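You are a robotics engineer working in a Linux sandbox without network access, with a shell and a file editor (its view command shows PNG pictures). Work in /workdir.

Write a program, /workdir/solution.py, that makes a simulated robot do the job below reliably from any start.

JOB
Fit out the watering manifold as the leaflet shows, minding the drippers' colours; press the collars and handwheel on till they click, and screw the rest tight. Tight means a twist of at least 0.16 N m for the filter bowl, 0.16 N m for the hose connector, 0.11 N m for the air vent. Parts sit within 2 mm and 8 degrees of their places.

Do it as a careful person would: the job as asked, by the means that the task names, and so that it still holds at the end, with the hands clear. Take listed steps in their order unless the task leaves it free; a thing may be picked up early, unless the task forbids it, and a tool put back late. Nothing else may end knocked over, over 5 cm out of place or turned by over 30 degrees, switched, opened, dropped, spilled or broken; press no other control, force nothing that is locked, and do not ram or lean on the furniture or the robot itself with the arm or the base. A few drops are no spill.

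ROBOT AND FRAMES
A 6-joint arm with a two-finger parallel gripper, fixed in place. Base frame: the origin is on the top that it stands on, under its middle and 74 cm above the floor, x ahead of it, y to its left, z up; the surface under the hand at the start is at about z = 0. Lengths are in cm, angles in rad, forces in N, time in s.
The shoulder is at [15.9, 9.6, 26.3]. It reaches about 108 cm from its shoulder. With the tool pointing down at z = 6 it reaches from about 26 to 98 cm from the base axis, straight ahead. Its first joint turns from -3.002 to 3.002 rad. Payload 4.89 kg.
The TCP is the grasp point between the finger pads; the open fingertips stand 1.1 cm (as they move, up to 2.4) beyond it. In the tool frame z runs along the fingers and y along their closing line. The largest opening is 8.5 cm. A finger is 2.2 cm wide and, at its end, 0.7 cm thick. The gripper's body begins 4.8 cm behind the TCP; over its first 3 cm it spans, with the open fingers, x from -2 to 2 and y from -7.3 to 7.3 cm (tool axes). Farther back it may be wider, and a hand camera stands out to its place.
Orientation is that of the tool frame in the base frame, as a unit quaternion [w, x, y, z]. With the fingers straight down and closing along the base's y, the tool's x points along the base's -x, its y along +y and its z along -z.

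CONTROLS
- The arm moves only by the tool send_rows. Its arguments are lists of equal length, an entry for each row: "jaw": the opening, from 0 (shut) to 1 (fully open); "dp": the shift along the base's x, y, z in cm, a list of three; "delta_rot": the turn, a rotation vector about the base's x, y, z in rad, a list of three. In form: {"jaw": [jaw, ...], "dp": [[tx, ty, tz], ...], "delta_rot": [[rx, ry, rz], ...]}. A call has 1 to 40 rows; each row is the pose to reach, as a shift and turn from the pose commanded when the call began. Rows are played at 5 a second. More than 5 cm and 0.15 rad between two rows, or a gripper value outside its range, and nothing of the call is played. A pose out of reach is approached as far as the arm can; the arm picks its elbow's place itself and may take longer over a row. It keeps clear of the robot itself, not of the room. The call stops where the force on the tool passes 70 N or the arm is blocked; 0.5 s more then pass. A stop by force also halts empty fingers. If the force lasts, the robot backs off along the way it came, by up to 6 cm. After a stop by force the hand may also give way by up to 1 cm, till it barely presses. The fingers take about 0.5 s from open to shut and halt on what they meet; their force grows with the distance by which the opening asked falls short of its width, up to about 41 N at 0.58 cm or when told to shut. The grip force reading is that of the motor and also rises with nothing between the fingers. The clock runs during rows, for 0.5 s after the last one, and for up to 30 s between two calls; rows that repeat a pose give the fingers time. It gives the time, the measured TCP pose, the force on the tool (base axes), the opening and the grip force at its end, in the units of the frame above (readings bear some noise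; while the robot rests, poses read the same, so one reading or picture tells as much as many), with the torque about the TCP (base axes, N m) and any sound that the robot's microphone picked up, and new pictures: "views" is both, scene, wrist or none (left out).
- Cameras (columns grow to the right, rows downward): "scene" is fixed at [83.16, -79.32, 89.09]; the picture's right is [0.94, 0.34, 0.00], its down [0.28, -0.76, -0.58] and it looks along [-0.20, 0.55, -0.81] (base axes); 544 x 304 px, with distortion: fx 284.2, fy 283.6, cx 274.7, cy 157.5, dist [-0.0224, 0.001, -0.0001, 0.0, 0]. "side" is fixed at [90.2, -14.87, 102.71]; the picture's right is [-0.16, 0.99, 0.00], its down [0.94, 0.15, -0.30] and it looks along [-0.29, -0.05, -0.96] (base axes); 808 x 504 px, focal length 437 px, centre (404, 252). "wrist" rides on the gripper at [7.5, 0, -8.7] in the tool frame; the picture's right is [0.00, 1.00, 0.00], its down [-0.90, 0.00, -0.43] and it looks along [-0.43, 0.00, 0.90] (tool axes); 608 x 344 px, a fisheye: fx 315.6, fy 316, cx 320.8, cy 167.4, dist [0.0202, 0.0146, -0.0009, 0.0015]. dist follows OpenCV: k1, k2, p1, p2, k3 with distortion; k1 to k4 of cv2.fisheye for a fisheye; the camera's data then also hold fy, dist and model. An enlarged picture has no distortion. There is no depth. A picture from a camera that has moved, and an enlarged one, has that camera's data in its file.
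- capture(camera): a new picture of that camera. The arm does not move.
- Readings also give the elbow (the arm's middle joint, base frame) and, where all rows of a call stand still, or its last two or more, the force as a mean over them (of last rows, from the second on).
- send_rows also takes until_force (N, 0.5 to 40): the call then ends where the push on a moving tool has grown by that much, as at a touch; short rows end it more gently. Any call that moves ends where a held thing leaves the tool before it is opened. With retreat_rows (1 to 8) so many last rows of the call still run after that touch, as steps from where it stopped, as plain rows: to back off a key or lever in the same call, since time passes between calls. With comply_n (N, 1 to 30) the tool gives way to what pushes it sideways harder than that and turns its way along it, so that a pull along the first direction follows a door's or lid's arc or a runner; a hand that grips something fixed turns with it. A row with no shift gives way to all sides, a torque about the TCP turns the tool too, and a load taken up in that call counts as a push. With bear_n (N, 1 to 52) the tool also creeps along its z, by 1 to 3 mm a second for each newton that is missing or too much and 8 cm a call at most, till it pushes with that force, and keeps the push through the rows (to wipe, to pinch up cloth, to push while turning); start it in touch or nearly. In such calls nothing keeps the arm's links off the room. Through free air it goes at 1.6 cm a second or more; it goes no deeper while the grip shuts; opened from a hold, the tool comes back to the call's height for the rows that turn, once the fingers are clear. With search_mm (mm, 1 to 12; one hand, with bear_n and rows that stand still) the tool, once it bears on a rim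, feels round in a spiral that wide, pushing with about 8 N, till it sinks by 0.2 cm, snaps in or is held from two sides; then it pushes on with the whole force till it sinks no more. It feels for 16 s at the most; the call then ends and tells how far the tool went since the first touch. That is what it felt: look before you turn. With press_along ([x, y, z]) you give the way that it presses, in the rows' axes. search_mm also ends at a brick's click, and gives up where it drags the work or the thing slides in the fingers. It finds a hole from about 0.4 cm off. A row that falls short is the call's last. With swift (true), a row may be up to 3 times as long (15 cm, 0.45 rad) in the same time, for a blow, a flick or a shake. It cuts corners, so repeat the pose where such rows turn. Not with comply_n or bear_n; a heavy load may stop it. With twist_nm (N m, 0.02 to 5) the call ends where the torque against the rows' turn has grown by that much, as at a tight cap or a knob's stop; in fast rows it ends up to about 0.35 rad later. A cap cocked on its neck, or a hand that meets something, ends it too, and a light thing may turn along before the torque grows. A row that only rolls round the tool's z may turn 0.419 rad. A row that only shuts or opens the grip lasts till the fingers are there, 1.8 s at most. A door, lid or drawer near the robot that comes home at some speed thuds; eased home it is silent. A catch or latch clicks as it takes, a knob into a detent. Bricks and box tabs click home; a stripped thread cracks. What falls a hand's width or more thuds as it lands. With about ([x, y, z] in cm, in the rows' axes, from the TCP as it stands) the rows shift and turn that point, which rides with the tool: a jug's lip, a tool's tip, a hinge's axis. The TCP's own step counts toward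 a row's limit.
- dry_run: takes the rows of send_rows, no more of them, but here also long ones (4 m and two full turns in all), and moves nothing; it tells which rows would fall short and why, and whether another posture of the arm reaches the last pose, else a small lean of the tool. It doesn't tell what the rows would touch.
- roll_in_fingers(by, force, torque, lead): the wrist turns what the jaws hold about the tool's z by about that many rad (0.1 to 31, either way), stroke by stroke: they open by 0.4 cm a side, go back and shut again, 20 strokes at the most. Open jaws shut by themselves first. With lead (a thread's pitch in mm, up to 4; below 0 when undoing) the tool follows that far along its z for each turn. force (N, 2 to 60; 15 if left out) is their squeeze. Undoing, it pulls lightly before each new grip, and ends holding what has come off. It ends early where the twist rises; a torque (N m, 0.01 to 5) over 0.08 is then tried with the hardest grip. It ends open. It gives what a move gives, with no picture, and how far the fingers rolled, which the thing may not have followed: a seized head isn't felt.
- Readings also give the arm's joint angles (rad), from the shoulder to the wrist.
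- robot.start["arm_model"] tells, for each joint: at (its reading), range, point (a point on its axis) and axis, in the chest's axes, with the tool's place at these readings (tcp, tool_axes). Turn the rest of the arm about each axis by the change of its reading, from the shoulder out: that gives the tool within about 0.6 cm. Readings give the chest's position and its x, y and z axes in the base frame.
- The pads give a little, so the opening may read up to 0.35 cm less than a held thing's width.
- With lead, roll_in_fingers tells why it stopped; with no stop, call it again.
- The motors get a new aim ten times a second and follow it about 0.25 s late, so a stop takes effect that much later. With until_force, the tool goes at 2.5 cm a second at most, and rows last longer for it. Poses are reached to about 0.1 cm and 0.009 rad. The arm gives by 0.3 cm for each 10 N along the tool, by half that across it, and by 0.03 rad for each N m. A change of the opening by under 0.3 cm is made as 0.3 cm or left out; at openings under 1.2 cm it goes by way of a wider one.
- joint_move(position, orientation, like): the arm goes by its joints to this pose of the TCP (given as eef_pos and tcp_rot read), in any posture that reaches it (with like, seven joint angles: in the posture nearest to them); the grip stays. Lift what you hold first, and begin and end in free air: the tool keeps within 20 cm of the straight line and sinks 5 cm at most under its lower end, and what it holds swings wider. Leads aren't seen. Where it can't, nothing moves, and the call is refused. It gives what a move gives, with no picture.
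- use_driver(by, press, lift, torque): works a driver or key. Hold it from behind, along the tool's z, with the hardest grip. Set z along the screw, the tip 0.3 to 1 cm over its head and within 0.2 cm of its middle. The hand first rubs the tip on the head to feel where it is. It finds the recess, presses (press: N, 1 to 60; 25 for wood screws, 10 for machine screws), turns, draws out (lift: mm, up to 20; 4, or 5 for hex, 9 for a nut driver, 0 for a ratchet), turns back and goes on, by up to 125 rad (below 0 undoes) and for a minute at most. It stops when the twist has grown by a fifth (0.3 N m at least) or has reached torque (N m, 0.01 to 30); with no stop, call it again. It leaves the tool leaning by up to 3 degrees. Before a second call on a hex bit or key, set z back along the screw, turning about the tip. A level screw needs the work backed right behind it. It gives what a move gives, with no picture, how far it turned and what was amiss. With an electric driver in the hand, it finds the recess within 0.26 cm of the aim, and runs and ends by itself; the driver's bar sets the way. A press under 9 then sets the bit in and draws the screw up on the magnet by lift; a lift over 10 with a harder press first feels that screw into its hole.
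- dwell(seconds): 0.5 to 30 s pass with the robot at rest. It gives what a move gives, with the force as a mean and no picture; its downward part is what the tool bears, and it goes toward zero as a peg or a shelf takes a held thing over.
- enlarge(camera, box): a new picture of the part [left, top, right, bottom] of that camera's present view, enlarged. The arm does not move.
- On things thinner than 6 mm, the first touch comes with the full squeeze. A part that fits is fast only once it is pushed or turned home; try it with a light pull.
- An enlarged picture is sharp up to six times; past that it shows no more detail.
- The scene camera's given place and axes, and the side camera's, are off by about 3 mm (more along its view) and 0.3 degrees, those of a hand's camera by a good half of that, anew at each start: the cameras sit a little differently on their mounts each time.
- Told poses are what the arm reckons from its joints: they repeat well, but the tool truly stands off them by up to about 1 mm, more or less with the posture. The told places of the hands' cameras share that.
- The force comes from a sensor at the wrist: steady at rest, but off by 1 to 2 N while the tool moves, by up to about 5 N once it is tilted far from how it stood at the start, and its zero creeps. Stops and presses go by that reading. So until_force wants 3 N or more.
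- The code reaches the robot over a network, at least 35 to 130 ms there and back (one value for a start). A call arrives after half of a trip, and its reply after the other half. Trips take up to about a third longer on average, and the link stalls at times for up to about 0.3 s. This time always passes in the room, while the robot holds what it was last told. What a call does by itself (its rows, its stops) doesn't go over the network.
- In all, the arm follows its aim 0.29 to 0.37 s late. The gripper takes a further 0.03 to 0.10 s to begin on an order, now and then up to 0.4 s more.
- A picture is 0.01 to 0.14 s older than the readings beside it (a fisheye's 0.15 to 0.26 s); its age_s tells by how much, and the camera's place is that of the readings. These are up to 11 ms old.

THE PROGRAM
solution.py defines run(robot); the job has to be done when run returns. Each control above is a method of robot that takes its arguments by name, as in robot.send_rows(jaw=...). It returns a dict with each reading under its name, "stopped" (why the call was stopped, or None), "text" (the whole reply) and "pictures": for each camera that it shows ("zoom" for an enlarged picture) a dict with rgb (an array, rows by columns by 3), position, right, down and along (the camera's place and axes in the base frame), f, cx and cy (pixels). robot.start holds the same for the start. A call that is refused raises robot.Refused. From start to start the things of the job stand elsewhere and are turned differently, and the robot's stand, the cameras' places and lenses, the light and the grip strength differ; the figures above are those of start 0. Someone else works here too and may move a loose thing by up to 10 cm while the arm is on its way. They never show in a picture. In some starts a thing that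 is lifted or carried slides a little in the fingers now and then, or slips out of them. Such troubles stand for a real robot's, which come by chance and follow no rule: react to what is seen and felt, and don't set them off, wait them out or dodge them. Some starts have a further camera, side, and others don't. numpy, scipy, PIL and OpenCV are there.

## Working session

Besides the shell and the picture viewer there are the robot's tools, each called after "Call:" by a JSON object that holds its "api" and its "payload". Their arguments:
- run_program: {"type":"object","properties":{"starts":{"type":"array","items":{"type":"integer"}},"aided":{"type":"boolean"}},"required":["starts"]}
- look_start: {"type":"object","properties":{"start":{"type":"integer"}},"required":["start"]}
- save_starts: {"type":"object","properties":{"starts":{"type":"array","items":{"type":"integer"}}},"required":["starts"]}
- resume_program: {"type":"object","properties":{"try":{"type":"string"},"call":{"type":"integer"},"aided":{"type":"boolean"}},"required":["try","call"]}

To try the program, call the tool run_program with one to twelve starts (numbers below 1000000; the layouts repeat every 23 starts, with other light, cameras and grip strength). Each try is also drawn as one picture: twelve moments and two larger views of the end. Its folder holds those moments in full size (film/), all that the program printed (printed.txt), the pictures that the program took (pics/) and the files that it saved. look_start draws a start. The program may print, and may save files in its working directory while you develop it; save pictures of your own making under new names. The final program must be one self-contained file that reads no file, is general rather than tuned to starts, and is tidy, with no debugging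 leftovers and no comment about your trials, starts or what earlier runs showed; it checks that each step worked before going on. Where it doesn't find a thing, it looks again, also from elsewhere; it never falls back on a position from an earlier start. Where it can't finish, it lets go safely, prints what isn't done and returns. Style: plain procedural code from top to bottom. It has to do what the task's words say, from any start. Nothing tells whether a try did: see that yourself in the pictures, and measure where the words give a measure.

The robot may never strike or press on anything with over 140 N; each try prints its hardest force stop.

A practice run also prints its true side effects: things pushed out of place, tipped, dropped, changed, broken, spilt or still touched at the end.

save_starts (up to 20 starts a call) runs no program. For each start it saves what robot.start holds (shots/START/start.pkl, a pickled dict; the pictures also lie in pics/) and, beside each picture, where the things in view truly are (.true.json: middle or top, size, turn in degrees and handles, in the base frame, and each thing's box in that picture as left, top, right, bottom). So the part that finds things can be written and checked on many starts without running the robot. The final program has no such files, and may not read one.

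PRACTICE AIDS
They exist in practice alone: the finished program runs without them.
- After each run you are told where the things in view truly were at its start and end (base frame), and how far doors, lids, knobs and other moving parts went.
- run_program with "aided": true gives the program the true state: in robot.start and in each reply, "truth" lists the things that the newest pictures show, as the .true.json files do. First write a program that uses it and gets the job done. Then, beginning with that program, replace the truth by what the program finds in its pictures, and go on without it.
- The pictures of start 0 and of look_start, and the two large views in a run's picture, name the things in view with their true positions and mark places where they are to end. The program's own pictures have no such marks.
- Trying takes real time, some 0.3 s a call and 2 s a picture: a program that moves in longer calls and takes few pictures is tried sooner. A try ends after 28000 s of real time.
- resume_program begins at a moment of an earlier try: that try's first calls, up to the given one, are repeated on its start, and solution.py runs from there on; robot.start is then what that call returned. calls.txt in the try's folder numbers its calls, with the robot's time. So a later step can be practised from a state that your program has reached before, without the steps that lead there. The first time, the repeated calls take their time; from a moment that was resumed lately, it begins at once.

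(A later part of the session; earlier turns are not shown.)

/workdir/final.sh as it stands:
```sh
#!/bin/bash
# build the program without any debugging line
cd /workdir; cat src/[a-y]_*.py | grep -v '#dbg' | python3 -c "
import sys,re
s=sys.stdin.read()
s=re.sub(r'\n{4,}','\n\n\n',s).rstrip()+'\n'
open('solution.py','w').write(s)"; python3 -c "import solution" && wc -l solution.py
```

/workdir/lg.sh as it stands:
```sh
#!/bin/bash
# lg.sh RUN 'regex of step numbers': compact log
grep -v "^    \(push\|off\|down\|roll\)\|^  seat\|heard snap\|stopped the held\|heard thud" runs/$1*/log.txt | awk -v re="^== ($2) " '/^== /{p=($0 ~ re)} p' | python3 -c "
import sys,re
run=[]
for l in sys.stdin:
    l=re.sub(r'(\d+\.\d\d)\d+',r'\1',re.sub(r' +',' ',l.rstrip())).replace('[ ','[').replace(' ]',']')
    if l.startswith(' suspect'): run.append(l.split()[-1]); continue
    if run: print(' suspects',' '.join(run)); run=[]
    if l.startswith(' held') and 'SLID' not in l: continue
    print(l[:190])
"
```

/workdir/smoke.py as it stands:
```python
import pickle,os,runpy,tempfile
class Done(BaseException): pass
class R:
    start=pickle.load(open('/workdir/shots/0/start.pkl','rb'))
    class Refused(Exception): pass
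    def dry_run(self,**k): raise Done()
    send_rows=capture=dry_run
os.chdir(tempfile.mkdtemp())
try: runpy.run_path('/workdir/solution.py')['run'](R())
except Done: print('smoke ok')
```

```bash
cd /workdir; ls runs/071_start1066 2>&1 | head -5; grep -B6 -A6 "SETBACK" runs/071_start1068/log.txt | cut -c1-170; echo ......; ./lg.sh 071_start1058 '2|3|15' | cut -c1-160; echo ......; grep -h "inspect" runs/071*/log.txt | sed 's/[][]/ /g' | awk '{if ($4>0.13||$4<-0.13||$5<0.55) print}'; grep -h "^    roll" runs/071*/log.txt | grep -c STOP; grep -h "bear\|search" runs/071*/log.txt | cut -c1-120
```

```text
ls: cannot access 'runs/071_start1066': No such file or directory
    push 16 439.8 [27.453  9.876  3.777] F [ 0.6  0.6 -3.2] gap 2.69 STOP 
  inspect [ 0.009 -0.069 -0.088] 0.76 0.5
== 8 ('fit_part', 'collar') call 288 t 443.5
  approach 0.0 4.6 0.05
  again 0.93 0.74 [-0.067  0.118 -0.   ] False
  gripped collar [-1.721 28.153 -0.   ] gap 0.0 24.6 [ 0.2  -1.06  0.43] tilt 0.01 axis [-0.004  0.008 -1.   ] -1.573
SETBACK the fingers have not closed on the collar 299
== 8 ('fit_part', 'collar') call 299 t 460.4
  approach 0.0 4.6 0.05
  again 0.8 0.6 [ 0.018  0.036 -0.   ] False
  gripped collar [ 7.888 30.06  -0.   ] gap 2.69 41.5 [ 0.19 -0.6   0.51] tilt 0.01 axis [ 0.009  0.002 -1.   ] -1.562
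  lifted 2.69 [-0.034  0.     2.8  ] -0.01 True 0
  seat [29.823  6.486  0.   ] 0.55 [-0.02   0.018 -0.   ] 0.47
......
== 2 ('fit_part', 'red dripper') call 122 t 183.2
 approach 0.0 3.0 0.05
 again 0.92 0.58 [-0.10 -0.12 -0.] False
 gripped red dripper [49.54 11.72 0.6] gap 1.22 47.1 [-0.13 0.33 0.73] tilt 0.0 axis [0. 0. -1.] 1.57
 lifted 1.22 [0.00 0. 3.95] -0.0 True 0
 inspect [0.02 0.00 -0.02] 1.01 0.49
== 3 ('fit_part', 'red dripper') call 148 t 222.8
 approach 0.0 3.0 0.05
 again 0.95 0.62 [-0.13 -0.12 0.] False
 gripped red dripper [45.84 9.29 0.6] gap 1.22 47.6 [-0.2 0.34 0.71] tilt 0.0 axis [0.00 0.00 -1.] 1.57
 lifted 1.22 [0.00 -0. 3.89] -0.0 True 0
 stopped stopped in row 4: the held thing left the tool; the commanded pose is now the measured one 239.9 [52.16 4.36 11.52]
SETBACK the red dripper has left the fingers 159
== 3 ('fit_part', 'red dripper') call 159 t 239.9
 suspects [0.94]
 examined red dripper [45.97 8.69 2.21] lean 1.76 0.75 [-44.15 19.25 2.21]
 approach 5.3 3.1 0.05
 again 0.85 0.48 [-0.02 -0.03 -0.] False
 gripped red dripper [46.2 6.60 2.6] gap 1.22 47.5 [-0.8 -0.73 0.78] tilt 0.8 axis [-0.81 -0.00 -0.57] 2.34
 lifted 1.22 [1.57 0. 3.84] 0.96 True 0
 stopped stopped in row 20: the held thing left the tool; the commanded pose is now the measured one 300.3 [68.88 -21.21 10.27]
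SETBACK the red dripper has left the fingers 195
== 3 ('fit_part', 'red dripper') call 195 t 300.3
 suspects 0.54]
 examined red dripper [75.78 -19.76 0.74] lean 1.71 0.76 [-3.24 14.31 0.74]
 approach 13.4 2.9 0.05
 again 0.85 0.58 [0.01 0.03 -0.] False
 gripped red dripper [76.45 -21.71 1.02] gap 1.22 47.1 [-0.05 0.2 0.63] tilt 0.16 axis [1. 0.00 -0.02] 1.68
 lifted 1.22 [-2.73 -0. 2.20] -1.55 True 0
 set down [57.50 -14.05 0.90] lean 1.57 tilt 0.03 low 0.04 0.0
 examined red dripper [56.61 -11.86 0.74] lean 1.71 0.76 [-23.31 9.16 0.74]
 approach 5.1 3.1 0.05
 again 0.81 0.49 [-0.09 -0.00 -0.] False
 gripped red dripper [56.93 -13.91 1.02] gap 1.22 47.5 [-0.74 -1.11 0.65] tilt 0.8 axis [-0.78 0.00 -0.61] 2.31
 lifted 1.22 [1.25 0. 3.72] 0.91 True 0
 inspect [-0.03 0.06 0.01] 0.88 0.33
== 15 ('fit_part', 'filter seal') call 625 t 1155.5
 approach 0.0 5.6 0.05
 again 1.15 1.19 [0.10 -0.01 -0.] False
 gripped filter seal [65.27 -47.22 -0.] gap 2.81 3.6 [-0.13 -0.2 1.28] tilt 0.0 axis [0.00 0.00 -1.] 1.57
 lifted 2.81 [0.01 -0. 2.51] -0.0 True 0
 inspect [0.09 -0.03 0.05] 0.83 0.58
......
  inspect   0.034 -0.023 -0.139  0.71 0.49
33
      stopped stopped in row 10: it sank and bears again, or is held from two sides; the commanded pose is now the measu
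    search 715.2 [ 72.863 -39.602   3.875] F [-0.23  0.85  8.1 ] gap 2.81 STOP 
      stopped stopped in row 10: it sank and bears again, or is held from two sides; the commanded pose is now the measu
    search 1143.0 [ 68.494 -27.149   4.16 ] F [-2.04  0.88  7.53] gap 3.56 STOP 
      stopped stopped in row 10: it sank and bears again, or is held from two sides; the commanded pose is now the measu
    search 351.9 [ 63.031 -30.276   3.88 ] F [-0.52 -1.59  6.84] gap 2.76 STOP 
      stopped stopped in row 10: it sank and bears again, or is held from two sides; the commanded pose is now the measu
    search 921.0 [ 66.674 -21.235   4.147] F [-0.69  0.96  7.57] gap 3.6 STOP 
      stopped stopped in row 10: it sank and bears again, or is held from two sides; the commanded pose is now the measu
    search 839.3 [ 69.592 -26.255   4.149] F [-1.55  1.22  8.62] gap 3.59 STOP 
      stopped stopped in row 10: it sank and bears again, or is held from two sides; the commanded pose is now the measu
    search 316.1 [60.086 20.337  3.788] F [-1.13  0.29  7.8 ] gap 2.79 STOP 
      stopped stopped in row 10: it sank and bears again, or is held from two sides; the commanded pose is now the measu
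    search 357.3 [64.285 21.062  3.912] F [-0.75  0.49  7.97] gap 2.79 STOP 
      stopped stopped in row 10: it sank and bears again, or is held from two sides; the commanded pose is now the measu
    search 411.9 [68.385 21.666  3.915] F [-1.25  0.66  7.75] gap 2.64 STOP 
      stopped stopped in row 10: it sank and bears again, or is held from two sides; the commanded pose is now the measu
    search 574.7 [80.813 23.618  3.918] F [-2.99 -0.59  7.41] gap 2.68 STOP 
      stopped stopped in row 10: it sank and bears again, or is held from two sides; the commanded pose is now the measu
    search 893.7 [64.895 28.61   4.179] F [-2.52 -0.06  7.7 ] gap 3.56 STOP 
      stopped stopped in row 10: it sank and bears again, or is held from two sides; the commanded pose is now the measu
    search 999.5 [71.836 29.933  5.106] F [-1.17  0.82  8.16] gap 3.61 STOP 
    bear 1124.5 [ 67.66 -27.38   8.97] F [-1.77  1.55  7.59] gap 1.51  
    bear 1126.1 [ 67.66 -27.38   8.97] F [-3.04  2.41 12.14] gap 1.51  
    bear 1127.7 [ 67.67 -27.38   8.96] F [-4.3   3.2  16.48] gap 1.51  
    bear 1129.3 [ 67.67 -27.38   8.96] F [-5.62  4.02 21.08] gap 1.51  
    bear 1131.0 [ 67.67 -27.38   8.95] F [-6.83  4.83 25.35] gap 1.51  
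    bear 1132.6 [ 67.67 -27.38   8.95] F [-7.51  5.34 28.03] gap 1.51  
    bear 1134.2 [ 67.68 -27.38   8.94] F [-8.68  6.12 32.4 ] gap 1.57  
    bear 1135.8 [ 67.69 -27.38   8.93] F [-9.8   6.88 36.75] gap 1.57  
    bear 1137.5 [ 67.65 -27.39   8.84] F [-9.06  7.61 39.26] gap 1.57  
      stopped stopped in row 10: it sank and bears again, or is held from two sides; the commanded pose is now the measu
    search 953.3 [ 66.872 -21.629   4.098] F [-2.23  1.17  7.73] gap 3.61 STOP 
    bear 979.8 [ 66.93 -21.64   9.05] F [-2.23 -0.77  8.95] gap 1.52  
    bear 981.2 [ 66.92 -21.67   9.04] F [-1.03  0.83 13.11] gap 1.52  
    bear 982.6 [ 66.93 -21.66   9.03] F [-5.12  0.24 17.95] gap 1.52  
    bear 984.0 [ 66.93 -21.67   9.03] F [-6.15  1.16 22.27] gap 1.52  
    bear 985.5 [ 66.92 -21.7    9.02] F [-5.42  1.87 26.12] gap 1.52  
    bear 986.9 [ 66.92 -21.69   9.02] F [-6.14  1.35 29.07] gap 1.52  
    bear 988.3 [ 66.97 -21.73   9.01] F [-9.89  2.21 33.89] gap 1.52  
    bear 989.7 [ 66.93 -21.69   8.95] F [-8.78  2.98 35.91] gap 1.56  
      stopped stopped in row 10: it sank and bears again, or is held from two sides; the commanded pose is now the measu
    search 1031.2 [ 73.367 -24.774   5.058] F [-2.26  0.96  8.61] gap 3.61 STOP 
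      stopped stopped in row 10: it sank and bears again, or is held from two sides; the commanded pose is now the measu
    search 398.2 [25.022 13.252  3.872] F [ 0.87 -1.79  6.86] gap 2.69 STOP 
      stopped stopped in row 10: it sank and bears again, or is held from two sides; the commanded pose is now the measu
    search 619.1 [37.133 -3.925  3.745] F [ 0.87 -2.64  7.32] gap 2.63 STOP 
      stopped stopped in row 10: it sank and bears again, or is held from two sides; the commanded pose is now the measu
    search 465.4 [41.585  1.971  3.892] F [ 2.05 -0.48  8.01] gap 2.68 STOP 
```

Call:
{"api": "run_program", "payload": {"starts": [1070,1071,1072,1073,1074,1075,1076,1077,1078,1079,1080,1089]}}

```text
start 1070: the program ran to its end; ended at 1071 s after 590 calls; force stops 0; side effects: none; picture: runs/072_start1070/film.png
truly, at the start (base frame, cm): watering manifold middle [35.4, 9.2, 3.4], turned -46.0 degrees; blue dripper middle [22.2, 27.3, 2.7], turned -41.0 degrees; yellow dripper middle [19.0, 30.1, 2.7], turned -41.0 degrees; red dripper middle [15.8, 32.9, 2.7], turned -41.0 degrees; red dripper middle [18.7, 36.2, 2.7], turned -41.0 degrees; blue dripper middle [25.0, 30.6, 2.7], turned -41.0 degrees; yellow dripper middle [21.9, 33.4, 2.7], turned -41.0 degrees; filter seal middle [36.8, -11.5, 0.4], turned -69.0 degrees; filter screen middle [59.3, -3.8, 2.5], turned -73.0 degrees; locking collar middle [-1.2, 33.5, 0.8], turned -34.0 degrees; locking collar middle [2.0, 26.2, 0.8], turned -80.0 degrees; locking collar middle [8.3, 19.6, 0.8], turned -20.0 degrees; locking collar middle [5.5, 36.2, 0.8], turned -24.0 degrees; locking collar middle [16.8, 23.0, 0.8], turned -48.0 degrees; locking collar middle [10.9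, 15.4, 0.8], turned -48.0 degrees; filter bowl middle [63.0, 3.9, 3.9], turned -60.0 degrees
truly, at the end (base frame, cm): watering manifold middle [35.5, 9.3, 3.4], turned -45.0 degrees; blue dripper middle [37.4, 2.4, 5.7], turned -103.0 degrees; yellow dripper middle [40.4, -0.6, 5.7], turned -103.0 degrees; red dripper middle [34.5, 5.4, 5.7], turned -102.0 degrees; red dripper middle [31.6, 8.4, 5.7], turned -102.0 degrees; blue dripper middle [25.6, 14.4, 5.7], turned -72.0 degrees; yellow dripper middle [28.6, 11.4, 5.7], turned -87.0 degrees; filter seal middle [40.4, 10.2, 5.2], turned -13.0 degrees; filter screen middle [40.4, 10.2, 7.9], turned -58.0 degrees; locking collar middle [28.6, 11.4, 4.6], turned -95.0 degrees; locking collar middle [34.5, 5.4, 4.6], turned -170.0 degrees; locking collar middle [37.4, 2.4, 4.6], turned -95.0 degrees; locking collar middle [25.7, 14.4, 4.6], turned -55.0 degrees; locking collar middle [31.6, 8.4, 4.6], turned -92.0 degrees; locking collar middle [40.4, -0.6, 4.6], turned -139.0 degrees; filter bowl middle [40.4, 10.3, 7.5], turned -169.0 degrees
Setback: the filter seal has left the fingers.
The manifold is fitted out.
calls 590 time 1071.3

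start 1071: the program ran to its end; ended at 1178 s after 619 calls; force stops 0; side effects: none; picture: runs/072_start1071/film.png
truly, at the start (base frame, cm): watering manifold middle [66.5, -30.4, 3.4], turned -32.0 degrees; blue dripper middle [56.7, 1.6, 2.7], turned -18.0 degrees; yellow dripper middle [52.7, 2.9, 2.7], turned -18.0 degrees; red dripper middle [48.7, 4.2, 2.7], turned -18.0 degrees; red dripper middle [50.1, 8.4, 2.7], turned -18.0 degrees; blue dripper middle [58.0, 5.8, 2.7], turned -18.0 degrees; yellow dripper middle [54.0, 7.1, 2.7], turned -18.0 degrees; filter seal middle [85.5, -47.5, 0.4], turned -66.0 degrees; filter screen middle [96.4, -31.1, 2.5], turned -39.0 degrees; locking collar middle [35.6, -2.6, 0.8], turned -52.0 degrees; locking collar middle [50.8, -16.5, 0.8], turned -73.0 degrees; locking collar middle [43.7, -30.6, 0.8], turned -26.0 degrees; locking collar middle [37.9, 2.4, 0.8], turned -57.0 degrees; locking collar middle [42.8, -11.9, 0.8], turned -12.0 degrees; locking collar middle [48.0, -6.2, 0.8], turned -27.0 degrees; filter bowl middle [95.8, -42.4, 3.9], turned -41.0 degrees
truly, at the end (base frame, cm): watering manifold middle [66.5, -30.4, 3.4], turned -31.0 degrees; blue dripper middle [55.7, -27.9, 5.7], turned -49.0 degrees; yellow dripper middle [59.4, -30.0, 5.7], turned -50.0 degrees; red dripper middle [66.5, -34.4, 5.7], turned -50.0 degrees; red dripper middle [62.9, -32.2, 5.7], turned -50.0 degrees; blue dripper middle [70.2, -36.6, 5.7], turned -50.0 degrees; yellow dripper middle [73.7, -38.8, 5.7], turned -50.0 degrees; filter seal middle [71.1, -28.3, 5.2], turned -63.0 degrees; filter screen middle [71.1, -28.3, 7.9], turned 4.0 degrees; locking collar middle [73.7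, -38.8, 4.6], turned -52.0 degrees; locking collar middle [62.9, -32.2, 4.6], turned -74.0 degrees; locking collar middle [59.4, -30.0, 4.6], turned -29.0 degrees; locking collar middle [70.1, -36.6, 4.6], turned -73.0 degrees; locking collar middle [66.5, -34.4, 4.6], turned -4.0 degrees; locking collar middle [55.8, -27.8, 4.6], turned -46.0 degrees; filter bowl middle [71.1, -28.3, 7.5], turned -41.0 degrees
The manifold is fitted out.
calls 619 time 1177.6

start 1072: the program ran to its end; ended at 1154 s after 576 calls; force stops 0; side effects: none; picture: runs/072_start1072/film.png
truly, at the start (base frame, cm): watering manifold middle [71.1, -25.7, 3.4], turned -38.0 degrees; blue dripper middle [50.9, -2.4, 2.7], turned -58.0 degrees; yellow dripper middle [48.6, 1.2, 2.7], turned -58.0 degrees; red dripper middle [46.4, 4.7, 2.7], turned -58.0 degrees; red dripper middle [50.1, 7.1, 2.7], turned -58.0 degrees; blue dripper middle [54.6, -0.1, 2.7], turned -58.0 degrees; yellow dripper middle [52.3, 3.5, 2.7], turned -58.0 degrees; filter seal middle [82.4, -52.2, 0.4], turned -73.0 degrees; filter screen middle [91.8, -27.9, 2.5], turned -39.0 degrees; locking collar middle [28.9, -10.0, 0.8], turned -42.0 degrees; locking collar middle [37.7, -21.3, 0.8], turned -74.0 degrees; locking collar middle [43.4, -30.4, 0.8], turned -6.0 degrees; locking collar middle [37.1, -7.9, 0.8], turned -25.0 degrees; locking collar middle [50.6, -13.1, 0.8], turned -31.0 degrees; locking collar middle [47.0, -22.0, 0.8], turned -37.0 degrees; filter bowl middle [100.6, -35.1, 3.9], turned -17.0 degrees
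truly, at the end (base frame, cm): watering manifold middle [71.1, -25.7, 3.4], turned -38.0 degrees; blue dripper middle [60.7, -22.0, 5.7], turned -65.0 degrees; yellow dripper middle [64.0, -24.6, 5.7], turned -81.0 degrees; red dripper middle [70.6, -29.7, 5.7], turned -79.0 degrees; red dripper middle [67.3, -27.1, 5.7], turned -80.0 degrees; blue dripper middle [74.0, -32.3, 5.7], turned -80.0 degrees; yellow dripper middle [77.3, -34.8, 5.7], turned -81.0 degrees; filter seal middle [76.0, -24.1, 5.2], turned -59.0 degrees; filter screen middle [75.9, -24.1, 7.9], turned -47.0 degrees; locking collar middle [77.3, -34.8, 4.6], turned 170.0 degrees; locking collar middle [70.7, -29.7, 4.6], turned -45.0 degrees; locking collar middle [67.4, -27.1, 4.6], turned 26.0 degrees; locking collar middle [74.0, -32.3, 4.6], turned -17.0 degrees; locking collar middle [64.0, -24.6, 4.6], turned -39.0 degrees; locking collar middle [60.7, -22.0, 4.6], turned -41.0 degrees; filter bowl middle [75.9, -24.1, 7.5], turned -22.0 degrees
The manifold is fitted out.
calls 576 time 1154.0

start 1073: the program ran to its end; ended at 1122 s after 604 calls; force stops 0; side effects: none; picture: runs/072_start1073/film.png
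truly, at the start (base frame, cm): watering manifold middle [32.2, -2.1, 3.4], turned -90.0 degrees; blue dripper middle [37.8, 31.8, 2.7], turned -102.0 degrees; yellow dripper middle [38.6, 35.9, 2.7], turned -102.0 degrees; red dripper middle [39.5, 40.0, 2.7], turned -102.0 degrees; red dripper middle [43.8, 39.1, 2.7], turned -102.0 degrees; blue dripper middle [42.1, 30.9, 2.7], turned -102.0 degrees; yellow dripper middle [43.0, 35.0, 2.7], turned -102.0 degrees; filter seal middle [18.1, -11.5, 0.4], turned -61.0 degrees; filter screen middle [40.7, -20.4, 2.5], turned -92.0 degrees; locking collar middle [19.4, 43.3, 0.8], turned -70.0 degrees; locking collar middle [11.9, 26.7, 0.8], turned -86.0 degrees; locking collar middle [22.0, 19.9, 0.8], turned -75.0 degrees; locking collar middle [26.2, 44.1, 0.8], turned -81.0 degrees; locking collar middle [17.0, 23.6, 0.8], turned -86.0 degrees; locking collar middle [28.7, 21.1, 0.8], turned -68.0 degrees; filter bowl middle [37.8, -32.1, 3.9], turned -118.0 degrees
truly, at the end (base frame, cm): watering manifold middle [32.2, -2.1, 3.4], turned -90.0 degrees; blue dripper middle [28.7, 8.4, 5.7], turned -147.0 degrees; yellow dripper middle [28.8, 4.2, 5.7], turned -162.0 degrees; red dripper middle [28.8, 0.0, 5.7], turned -176.0 degrees; red dripper middle [28.8, -4.2, 5.7], turned -176.0 degrees; blue dripper middle [28.9, -8.4, 5.7], turned 3.0 degrees; yellow dripper middle [28.9, -12.6, 5.7], turned 168.0 degrees; filter seal middle [36.5, -4.9, 5.2], turned -8.0 degrees; filter screen middle [36.4, -4.9, 7.9], turned -76.0 degrees; locking collar middle [28.8, 4.2, 4.6], turned -160.0 degrees; locking collar middle [28.9, -8.4, 4.6], turned 169.0 degrees; locking collar middle [28.9, -4.2, 4.6], turned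 -135.0 degrees; locking collar middle [28.8, 8.4, 4.6], turned -141.0 degrees; locking collar middle [28.9, -12.6, 4.6], turned -176.0 degrees; locking collar middle [28.8, 0.0, 4.6], turned -127.0 degrees; filter bowl middle [36.5, -4.9, 7.5], turned -82.0 degrees
The manifold is fitted out.
calls 604 time 1121.6

start 1074: the program ran to its end; ended at 1105 s after 591 calls; force stops 0; side effects: none; picture: runs/072_start1074/film.png
truly, at the start (base frame, cm): watering manifold middle [72.0, -26.3, 3.4], turned -48.0 degrees; blue dripper middle [52.4, 2.9, 2.7], turned -68.0 degrees; yellow dripper middle [50.8, 6.7, 2.7], turned -68.0 degrees; red dripper middle [49.2, 10.6, 2.7], turned -68.0 degrees; red dripper middle [53.2, 12.3, 2.7], turned -68.0 degrees; blue dripper middle [56.5, 4.5, 2.7], turned -68.0 degrees; yellow dripper middle [54.8, 8.4, 2.7], turned -68.0 degrees; filter seal middle [69.0, -46.0, 0.4], turned -65.0 degrees; filter screen middle [93.2, -40.6, 2.5], turned -13.0 degrees; locking collar middle [32.9, -14.1, 0.8], turned -34.0 degrees; locking collar middle [39.1, -17.4, 0.8], turned -70.0 degrees; locking collar middle [59.6, -12.0, 0.8], turned -48.0 degrees; locking collar middle [36.5, -7.2, 0.8], turned -40.0 degrees; locking collar middle [50.9, -14.6, 0.8], turned -40.0 degrees; locking collar middle [45.5, -16.9, 0.8], turned -36.0 degrees; filter bowl middle [99.8, -44.8, 3.9], turned -15.0 degrees
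truly, at the end (base frame, cm): watering manifold middle [72.0, -26.3, 3.4], turned -48.0 degrees; blue dripper middle [62.4, -20.8, 5.7], turned -85.0 degrees; yellow dripper middle [65.3, -23.9, 5.7], turned -100.0 degrees; red dripper middle [68.1, -27.0, 5.7], turned -100.0 degrees; red dripper middle [70.9, -30.1, 5.7], turned -100.0 degrees; blue dripper middle [73.7, -33.3, 5.7], turned -101.0 degrees; yellow dripper middle [76.5, -36.3, 5.7], turned -101.0 degrees; filter seal middle [76.9, -25.6, 5.2], turned -54.0 degrees; filter screen middle [76.9, -25.5, 7.9], turned -11.0 degrees; locking collar middle [76.5, -36.4, 4.6], turned -30.0 degrees; locking collar middle [68.1, -27.0, 4.6], turned -67.0 degrees; locking collar middle [70.9, -30.1, 4.6], turned -50.0 degrees; locking collar middle [73.7, -33.2, 4.6], turned -32.0 degrees; locking collar middle [65.2, -23.9, 4.6], turned -43.0 degrees; locking collar middle [62.4, -20.8, 4.6], turned -31.0 degrees; filter bowl middle [77.0, -25.6, 7.5], turned -38.0 degrees
The manifold is fitted out.
calls 591 time 1104.7

start 1075: the program ran to its end; ended at 1167 s after 646 calls; force stops 0; side effects: none; picture: runs/072_start1075/film.png
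truly, at the start (base frame, cm): watering manifold middle [69.0, -27.8, 3.4], turned -69.0 degrees; blue dripper middle [53.1, 5.1, 2.7], turned -72.0 degrees; yellow dripper middle [51.8, 9.1, 2.7], turned -72.0 degrees; red dripper middle [50.5, 13.1, 2.7], turned -72.0 degrees; red dripper middle [54.7, 14.4, 2.7], turned -72.0 degrees; blue dripper middle [57.3, 6.4, 2.7], turned -72.0 degrees; yellow dripper middle [56.0, 10.4, 2.7], turned -72.0 degrees; filter seal middle [78.0, -49.2, 0.4], turned -59.0 degrees; filter screen middle [91.8, -46.9, 2.5], turned -79.0 degrees; locking collar middle [35.9, -15.8, 0.8], turned -66.0 degrees; locking collar middle [50.0, -16.0, 0.8], turned -51.0 degrees; locking collar middle [55.3, -6.3, 0.8], turned -73.0 degrees; locking collar middle [37.4, -6.3, 0.8], turned -23.0 degrees; locking collar middle [33.9, -9.9, 0.8], turned -53.0 degrees; locking collar middle [43.4, -19.4, 0.8], turned -47.0 degrees; filter bowl middle [97.6, -41.2, 3.9], turned -37.0 degrees
truly, at the end (base frame, cm): watering manifold middle [69.0, -27.8, 3.4], turned -69.0 degrees; blue dripper middle [62.1, -19.2, 5.7], turned -96.0 degrees; yellow dripper middle [63.6, -23.1, 5.7], turned -96.0 degrees; red dripper middle [65.1, -27.0, 5.7], turned -112.0 degrees; red dripper middle [66.6, -30.9, 5.7], turned -111.0 degrees; blue dripper middle [68.1, -34.8, 5.7], turned -111.0 degrees; yellow dripper middle [69.5, -38.8, 5.7], turned -111.0 degrees; filter seal middle [74.0, -28.9, 5.2], turned -51.0 degrees; filter screen middle [73.9, -28.9, 7.9], turned -79.0 degrees; locking collar middle [66.6, -30.9, 4.6], turned -68.0 degrees; locking collar middle [63.6, -23.1, 4.6], turned -54.0 degrees; locking collar middle [65.1, -27.0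, 4.6], turned -82.0 degrees; locking collar middle [68.0, -34.9, 4.6], turned -30.0 degrees; locking collar middle [69.5, -38.8, 4.6], turned 133.0 degrees; locking collar middle [62.1, -19.1, 4.6], turned -25.0 degrees; filter bowl middle [73.9, -28.9, 7.5], turned -31.0 degrees
The manifold is fitted out.
calls 646 time 1166.7

start 1076: the program ran to its end; ended at 1122 s after 559 calls; force stops 0; side effects: none; picture: runs/072_start1076/film.png
truly, at the start (base frame, cm): watering manifold middle [36.8, 5.1, 3.4], turned -50.0 degrees; blue dripper middle [26.1, 41.5, 2.7], turned -42.0 degrees; yellow dripper middle [22.9, 44.3, 2.7], turned -42.0 degrees; red dripper middle [19.8, 47.1, 2.7], turned -42.0 degrees; red dripper middle [22.7, 50.4, 2.7], turned -42.0 degrees; blue dripper middle [29.0, 44.7, 2.7], turned -42.0 degrees; yellow dripper middle [25.9, 47.6, 2.7], turned -42.0 degrees; filter seal middle [35.4, -17.0, 0.4], turned -44.0 degrees; filter screen middle [55.3, 2.8, 2.5], turned -58.0 degrees; locking collar middle [-5.8, 23.8, 0.8], turned -9.0 degrees; locking collar middle [19.6, 28.6, 0.8], turned -61.0 degrees; locking collar middle [11.8, 19.9, 0.8], turned -73.0 degrees; locking collar middle [1.5, 36.7, 0.8], turned -12.0 degrees; locking collar middle [3.2, 26.3, 0.8], turned -15.0 degrees; locking collar middle [20.0, 36.1, 0.8], turned -41.0 degrees; filter bowl middle [63.4, -7.4, 3.9], turned -84.0 degrees
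truly, at the end (base frame, cm): watering manifold middle [36.8, 5.2, 3.4], turned -50.0 degrees; blue dripper middle [27.4, 11.1, 5.7], turned 84.0 degrees; yellow dripper middle [30.1, 7.8, 5.7], turned 72.0 degrees; red dripper middle [32.8, 4.6, 5.7], turned -122.0 degrees; red dripper middle [35.5, 1.4, 5.7], turned -104.0 degrees; blue dripper middle [38.2, -1.8, 5.7], turned -123.0 degrees; yellow dripper middle [40.9, -5.1, 5.7], turned -123.0 degrees; filter seal middle [41.8, 5.7, 5.2], turned -6.0 degrees; filter screen middle [41.8, 5.7, 7.9], turned -63.0 degrees; locking collar middle [38.2, -1.9, 4.6], turned -118.0 degrees; locking collar middle [32.8, 4.6, 4.6], turned -126.0 degrees; locking collar middle [40.9, -5.1, 4.6], turned -93.0 degrees; locking collar middle [30.2, 7.8, 4.6], turned -108.0 degrees; locking collar middle [35.5, 1.4, 4.6], turned -111.0 degrees; locking collar middle [27.5, 11.0, 4.6], turned -94.0 degrees; filter bowl middle [41.8, 5.7, 7.5], turned -112.0 degrees
The manifold is fitted out.
calls 559 time 1121.8

start 1077: the program ran to its end; ended at 1100 s after 579 calls; force stops 0; side effects: none; picture: runs/072_start1077/film.png
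truly, at the start (base frame, cm): watering manifold middle [32.7, 11.1, 3.4], turned -61.0 degrees; blue dripper middle [20.6, 30.7, 2.7], turned -48.0 degrees; yellow dripper middle [17.8, 33.8, 2.7], turned -48.0 degrees; red dripper middle [15.0, 36.9, 2.7], turned -48.0 degrees; red dripper middle [18.3, 39.9, 2.7], turned -48.0 degrees; blue dripper middle [23.9, 33.7, 2.7], turned -48.0 degrees; yellow dripper middle [21.1, 36.8, 2.7], turned -48.0 degrees; filter seal middle [41.5, -11.2, 0.4], turned -59.0 degrees; filter screen middle [53.1, 2.2, 2.5], turned -71.0 degrees; locking collar middle [6.3, 41.7, 0.8], turned -57.0 degrees; locking collar middle [13.8, 25.1, 0.8], turned -40.0 degrees; locking collar middle [-3.0, 16.9, 0.8], turned -33.0 degrees; locking collar middle [14.3, 45.4, 0.8], turned -56.0 degrees; locking collar middle [3.9, 23.7, 0.8], turned -26.0 degrees; locking collar middle [8.4, 28.7, 0.8], turned -6.0 degrees; filter bowl middle [60.5, -7.6, 3.9], turned -14.0 degrees
truly, at the end (base frame, cm): watering manifold middle [32.7, 11.1, 3.4], turned -61.0 degrees; blue dripper middle [32.8, 4.0, 5.7], turned -110.0 degrees; yellow dripper middle [34.8, 0.2, 5.7], turned -122.0 degrees; red dripper middle [30.8, 7.7, 5.7], turned -124.0 degrees; red dripper middle [28.7, 11.4, 5.7], turned -109.0 degrees; blue dripper middle [24.7, 18.7, 5.7], turned -80.0 degrees; yellow dripper middle [26.7, 15.1, 5.7], turned -94.0 degrees; filter seal middle [37.7, 10.6, 5.2], turned -28.0 degrees; filter screen middle [37.8, 10.6, 7.9], turned -58.0 degrees; locking collar middle [26.7, 15.0, 4.6], turned -132.0 degrees; locking collar middle [30.7, 7.6, 4.6], turned -93.0 degrees; locking collar middle [34.8, 0.3, 4.6], turned -151.0 degrees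; locking collar middle [24.7, 18.7, 4.6], turned 80.0 degrees; locking collar middle [32.8, 3.9, 4.6], turned -102.0 degrees; locking collar middle [28.7, 11.3, 4.6], turned -68.0 degrees; filter bowl middle [37.7, 10.7, 7.5], turned 6.0 degrees
The manifold is fitted out.
calls 579 time 1099.7

start 1078: the program ran to its end; ended at 1225 s after 637 calls; force stops 0; side effects: none; picture: runs/072_start1078/film.png
truly, at the start (base frame, cm): watering manifold middle [72.7, -28.5, 3.4], turned -56.0 degrees; blue dripper middle [62.7, 4.3, 2.7], turned -35.0 degrees; yellow dripper middle [59.3, 6.7, 2.7], turned -35.0 degrees; red dripper middle [55.8, 9.0, 2.7], turned -35.0 degrees; red dripper middle [58.3, 12.7, 2.7], turned -35.0 degrees; blue dripper middle [65.2, 7.9, 2.7], turned -35.0 degrees; yellow dripper middle [61.8, 10.3, 2.7], turned -35.0 degrees; filter seal middle [68.6, -44.1, 0.4], turned -80.0 degrees; filter screen middle [95.2, -36.9, 2.5], turned -44.0 degrees; locking collar middle [28.1, -16.0, 0.8], turned -44.0 degrees; locking collar middle [49.7, -15.0, 0.8], turned -58.0 degrees; locking collar middle [56.8, -8.1, 0.8], turned -55.0 degrees; locking collar middle [32.4, -8.3, 0.8], turned -71.0 degrees; locking collar middle [48.4, 2.4, 0.8], turned -59.0 degrees; locking collar middle [55.9, 0.6, 0.8], turned -82.0 degrees; filter bowl middle [99.5, -44.3, 3.9], turned -12.0 degrees
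truly, at the end (base frame, cm): watering manifold middle [72.7, -28.5, 3.4], turned -55.0 degrees; blue dripper middle [63.9, -21.8, 5.7], turned -60.0 degrees; yellow dripper middle [66.3, -25.3, 5.7], turned -59.0 degrees; red dripper middle [68.7, -28.7, 5.7], turned -60.0 degrees; red dripper middle [71.1, -32.2, 5.7], turned -74.0 degrees; blue dripper middle [73.5, -35.6, 5.7], turned -59.0 degrees; yellow dripper middle [75.9, -39.1, 5.7], turned -75.0 degrees; filter seal middle [77.8, -28.5, 5.2], turned -59.0 degrees; filter screen middle [77.8, -28.5, 7.9], turned -45.0 degrees; locking collar middle [75.9, -39.1, 4.6], turned 156.0 degrees; locking collar middle [66.3, -25.3, 4.6], turned -67.0 degrees; locking collar middle [71.1, -32.2, 4.6], turned -62.0 degrees; locking collar middle [73.5, -35.6, 4.6], turned 118.0 degrees; locking collar middle [63.9, -21.8, 4.6], turned -69.0 degrees; locking collar middle [68.7, -28.7, 4.6], turned -131.0 degrees; filter bowl middle [77.7, -28.4, 7.5], turned -4.0 degrees
The manifold is fitted out.
calls 637 time 1224.8

start 1079: the program ran to its end; ended at 1103 s after 607 calls; force stops 0; side effects: none; picture: runs/072_start1079/film.png
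truly, at the start (base frame, cm): watering manifold middle [32.7, 12.3, 3.4], turned -31.0 degrees; blue dripper middle [19.4, 44.5, 2.7], turned -62.0 degrees; yellow dripper middle [17.4, 48.2, 2.7], turned -62.0 degrees; red dripper middle [15.4, 51.9, 2.7], turned -62.0 degrees; red dripper middle [19.3, 54.0, 2.7], turned -62.0 degrees; blue dripper middle [23.3, 46.6, 2.7], turned -62.0 degrees; yellow dripper middle [21.3, 50.3, 2.7], turned -62.0 degrees; filter seal middle [29.7, -9.8, 0.4], turned -50.0 degrees; filter screen middle [52.3, -5.4, 2.5], turned -42.0 degrees; locking collar middle [-6.5, 37.8, 0.8], turned -82.0 degrees; locking collar middle [-2.6, 17.3, 0.8], turned -37.0 degrees; locking collar middle [1.6, 22.3, 0.8], turned -77.0 degrees; locking collar middle [6.5, 41.3, 0.8], turned -58.0 degrees; locking collar middle [5.5, 33.5, 0.8], turned -51.0 degrees; locking collar middle [19.4, 35.0, 0.8], turned -14.0 degrees; filter bowl middle [62.8, -1.3, 3.9], turned -44.0 degrees
truly, at the end (base frame, cm): watering manifold middle [32.7, 12.4, 3.4], turned -31.0 degrees; blue dripper middle [21.9, 14.8, 5.7], turned 28.0 degrees; yellow dripper middle [25.5, 12.7, 5.7], turned 57.0 degrees; red dripper middle [29.1, 10.6, 5.7], turned -138.0 degrees; red dripper middle [32.7, 8.4, 5.7], turned -138.0 degrees; blue dripper middle [36.3, 6.2, 5.7], turned -123.0 degrees; yellow dripper middle [40.0, 4.1, 5.7], turned -138.0 degrees; filter seal middle [37.3, 14.5, 5.2], turned 9.0 degrees; filter screen middle [37.3, 14.5, 7.9], turned -13.0 degrees; locking collar middle [29.1, 10.5, 4.6], turned -173.0 degrees; locking collar middle [40.0, 4.1, 4.6], turned -146.0 degrees; locking collar middle [36.4, 6.2, 4.6], turned -154.0 degrees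; locking collar middle [21.9, 14.8, 4.6], turned -134.0 degrees; locking collar middle [32.7, 8.4, 4.6], turned -126.0 degrees; locking collar middle [25.5, 12.7, 4.6], turned -59.0 degrees; filter bowl middle [37.2, 14.5, 7.5], turned -23.0 degrees
The manifold is fitted out.
calls 607 time 1103.3

start 1080: the program ran to its end; ended at 1024 s after 550 calls; force stops 0; side effects: none; picture: runs/072_start1080/film.png
truly, at the start (base frame, cm): watering manifold middle [35.5, 9.1, 3.4], turned -42.0 degrees; blue dripper middle [18.8, 35.7, 2.7], turned -22.0 degrees; yellow dripper middle [14.9, 37.2, 2.7], turned -22.0 degrees; red dripper middle [11.0, 38.8, 2.7], turned -22.0 degrees; red dripper middle [12.6, 42.9, 2.7], turned -22.0 degrees; blue dripper middle [20.4, 39.8, 2.7], turned -22.0 degrees; yellow dripper middle [16.5, 41.3, 2.7], turned -22.0 degrees; filter seal middle [31.7, -11.0, 0.4], turned -79.0 degrees; filter screen middle [54.3, 3.3, 2.5], turned -63.0 degrees; locking collar middle [4.3, 19.9, 0.8], turned -36.0 degrees; locking collar middle [3.7, 29.9, 0.8], turned -78.0 degrees; locking collar middle [10.9, 19.6, 0.8], turned -43.0 degrees; locking collar middle [2.6, 38.5, 0.8], turned -31.0 degrees; locking collar middle [7.2, 24.7, 0.8], turned -56.0 degrees; locking collar middle [23.4, 28.7, 0.8], turned -31.0 degrees; filter bowl middle [61.9, -9.8, 3.9], turned -39.0 degrees
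truly, at the end (base frame, cm): watering manifold middle [35.8, 9.7, 3.4], turned -40.0 degrees; blue dripper middle [38.4, 3.1, 5.7], turned -91.0 degrees; yellow dripper middle [41.7, 0.4, 5.7], turned -92.0 degrees; red dripper middle [35.2, 5.8, 5.7], turned -106.0 degrees; red dripper middle [31.9, 8.4, 5.7], turned -91.0 degrees; blue dripper middle [25.5, 13.8, 5.7], turned -77.0 degrees; yellow dripper middle [28.7, 11.1, 5.7], turned -70.0 degrees; filter seal middle [40.6, 11.2, 5.2], turned -26.0 degrees; filter screen middle [40.7, 11.2, 7.9], turned -59.0 degrees; locking collar middle [41.7, 0.4, 4.6], turned -166.0 degrees; locking collar middle [32.0, 8.5, 4.6], turned -163.0 degrees; locking collar middle [38.5, 3.1, 4.6], turned -52.0 degrees; locking collar middle [25.5, 13.8, 4.6], turned -101.0 degrees; locking collar middle [35.2, 5.8, 4.6], turned -125.0 degrees; locking collar middle [28.8, 11.1, 4.6], turned -70.0 degrees; filter bowl middle [40.6, 11.2, 7.5], turned -58.0 degrees
The manifold is fitted out.
calls 550 time 1024.4

start 1089: the program ran to its end; ended at 1036 s after 592 calls; force stops 0; side effects: none; picture: runs/072_start1089/film.png
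truly, at the start (base frame, cm): watering manifold middle [34.0, 8.6, 3.4], turned -62.0 degrees; blue dripper middle [15.2, 35.1, 2.7], turned -34.0 degrees; yellow dripper middle [11.8, 37.4, 2.7], turned -34.0 degrees; red dripper middle [8.3, 39.7, 2.7], turned -34.0 degrees; red dripper middle [10.7, 43.4, 2.7], turned -34.0 degrees; blue dripper middle [17.7, 38.7, 2.7], turned -34.0 degrees; yellow dripper middle [14.2, 41.1, 2.7], turned -34.0 degrees; filter seal middle [45.8, -11.1, 0.4], turned -21.0 degrees; filter screen middle [59.0, 4.2, 2.5], turned -36.0 degrees; locking collar middle [-4.8, 25.5, 0.8], turned -74.0 degrees; locking collar middle [3.7, 21.0, 0.8], turned -35.0 degrees; locking collar middle [13.0, 15.5, 0.8], turned -6.0 degrees; locking collar middle [3.4, 35.0, 0.8], turned -31.0 degrees; locking collar middle [18.4, 22.2, 0.8], turned -53.0 degrees; locking collar middle [27.1, 31.5, 0.8], turned -45.0 degrees; filter bowl middle [62.9, 9.4, 3.9], turned -57.0 degrees
truly, at the end (base frame, cm): watering manifold middle [34.1, 8.7, 3.4], turned -62.0 degrees; blue dripper middle [34.1, 1.6, 5.7], turned -106.0 degrees; yellow dripper middle [36.1, -2.2, 5.7], turned -126.0 degrees; red dripper middle [32.1, 5.3, 5.7], turned -124.0 degrees; red dripper middle [30.1, 9.0, 5.7], turned -109.0 degrees; blue dripper middle [26.1, 16.3, 5.7], turned -81.0 degrees; yellow dripper middle [28.1, 12.6, 5.7], turned -95.0 degrees; filter seal middle [39.2, 8.3, 5.2], turned 8.0 degrees; filter screen middle [39.2, 8.3, 7.9], turned -38.0 degrees; locking collar middle [32.1, 5.3, 4.6], turned 174.0 degrees; locking collar middle [34.1, 1.6, 4.6], turned -90.0 degrees; locking collar middle [36.1, -2.1, 4.6], turned -112.0 degrees;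 locking collar middle [28.1, 12.7, 4.6], turned -116.0 degrees; locking collar middle [30.1, 9.0, 4.6], turned -99.0 degrees; locking collar middle [26.1, 16.3, 4.6], turned -75.0 degrees; filter bowl middle [39.2, 8.3, 7.5], turned -53.0 degrees
The manifold is fitted out.
calls 592 time 1036.3
```

```bash
cd /workdir && ./final.sh && python3 lint.py; awk 'length>120' solution.py; grep -n 'dbg\|log(' solution.py; python3 smoke.py; wc solution.py
```

```text
2012 solution.py
unused top-level: {'run'}
no docstring: []
221:    tone = cv2.GaussianBlur(100 * np.log(picture['rgb'].astype(np.float32) + 25), (0, 0), 0.7)
smoke ok
  2012  13552 102401 solution.py
```

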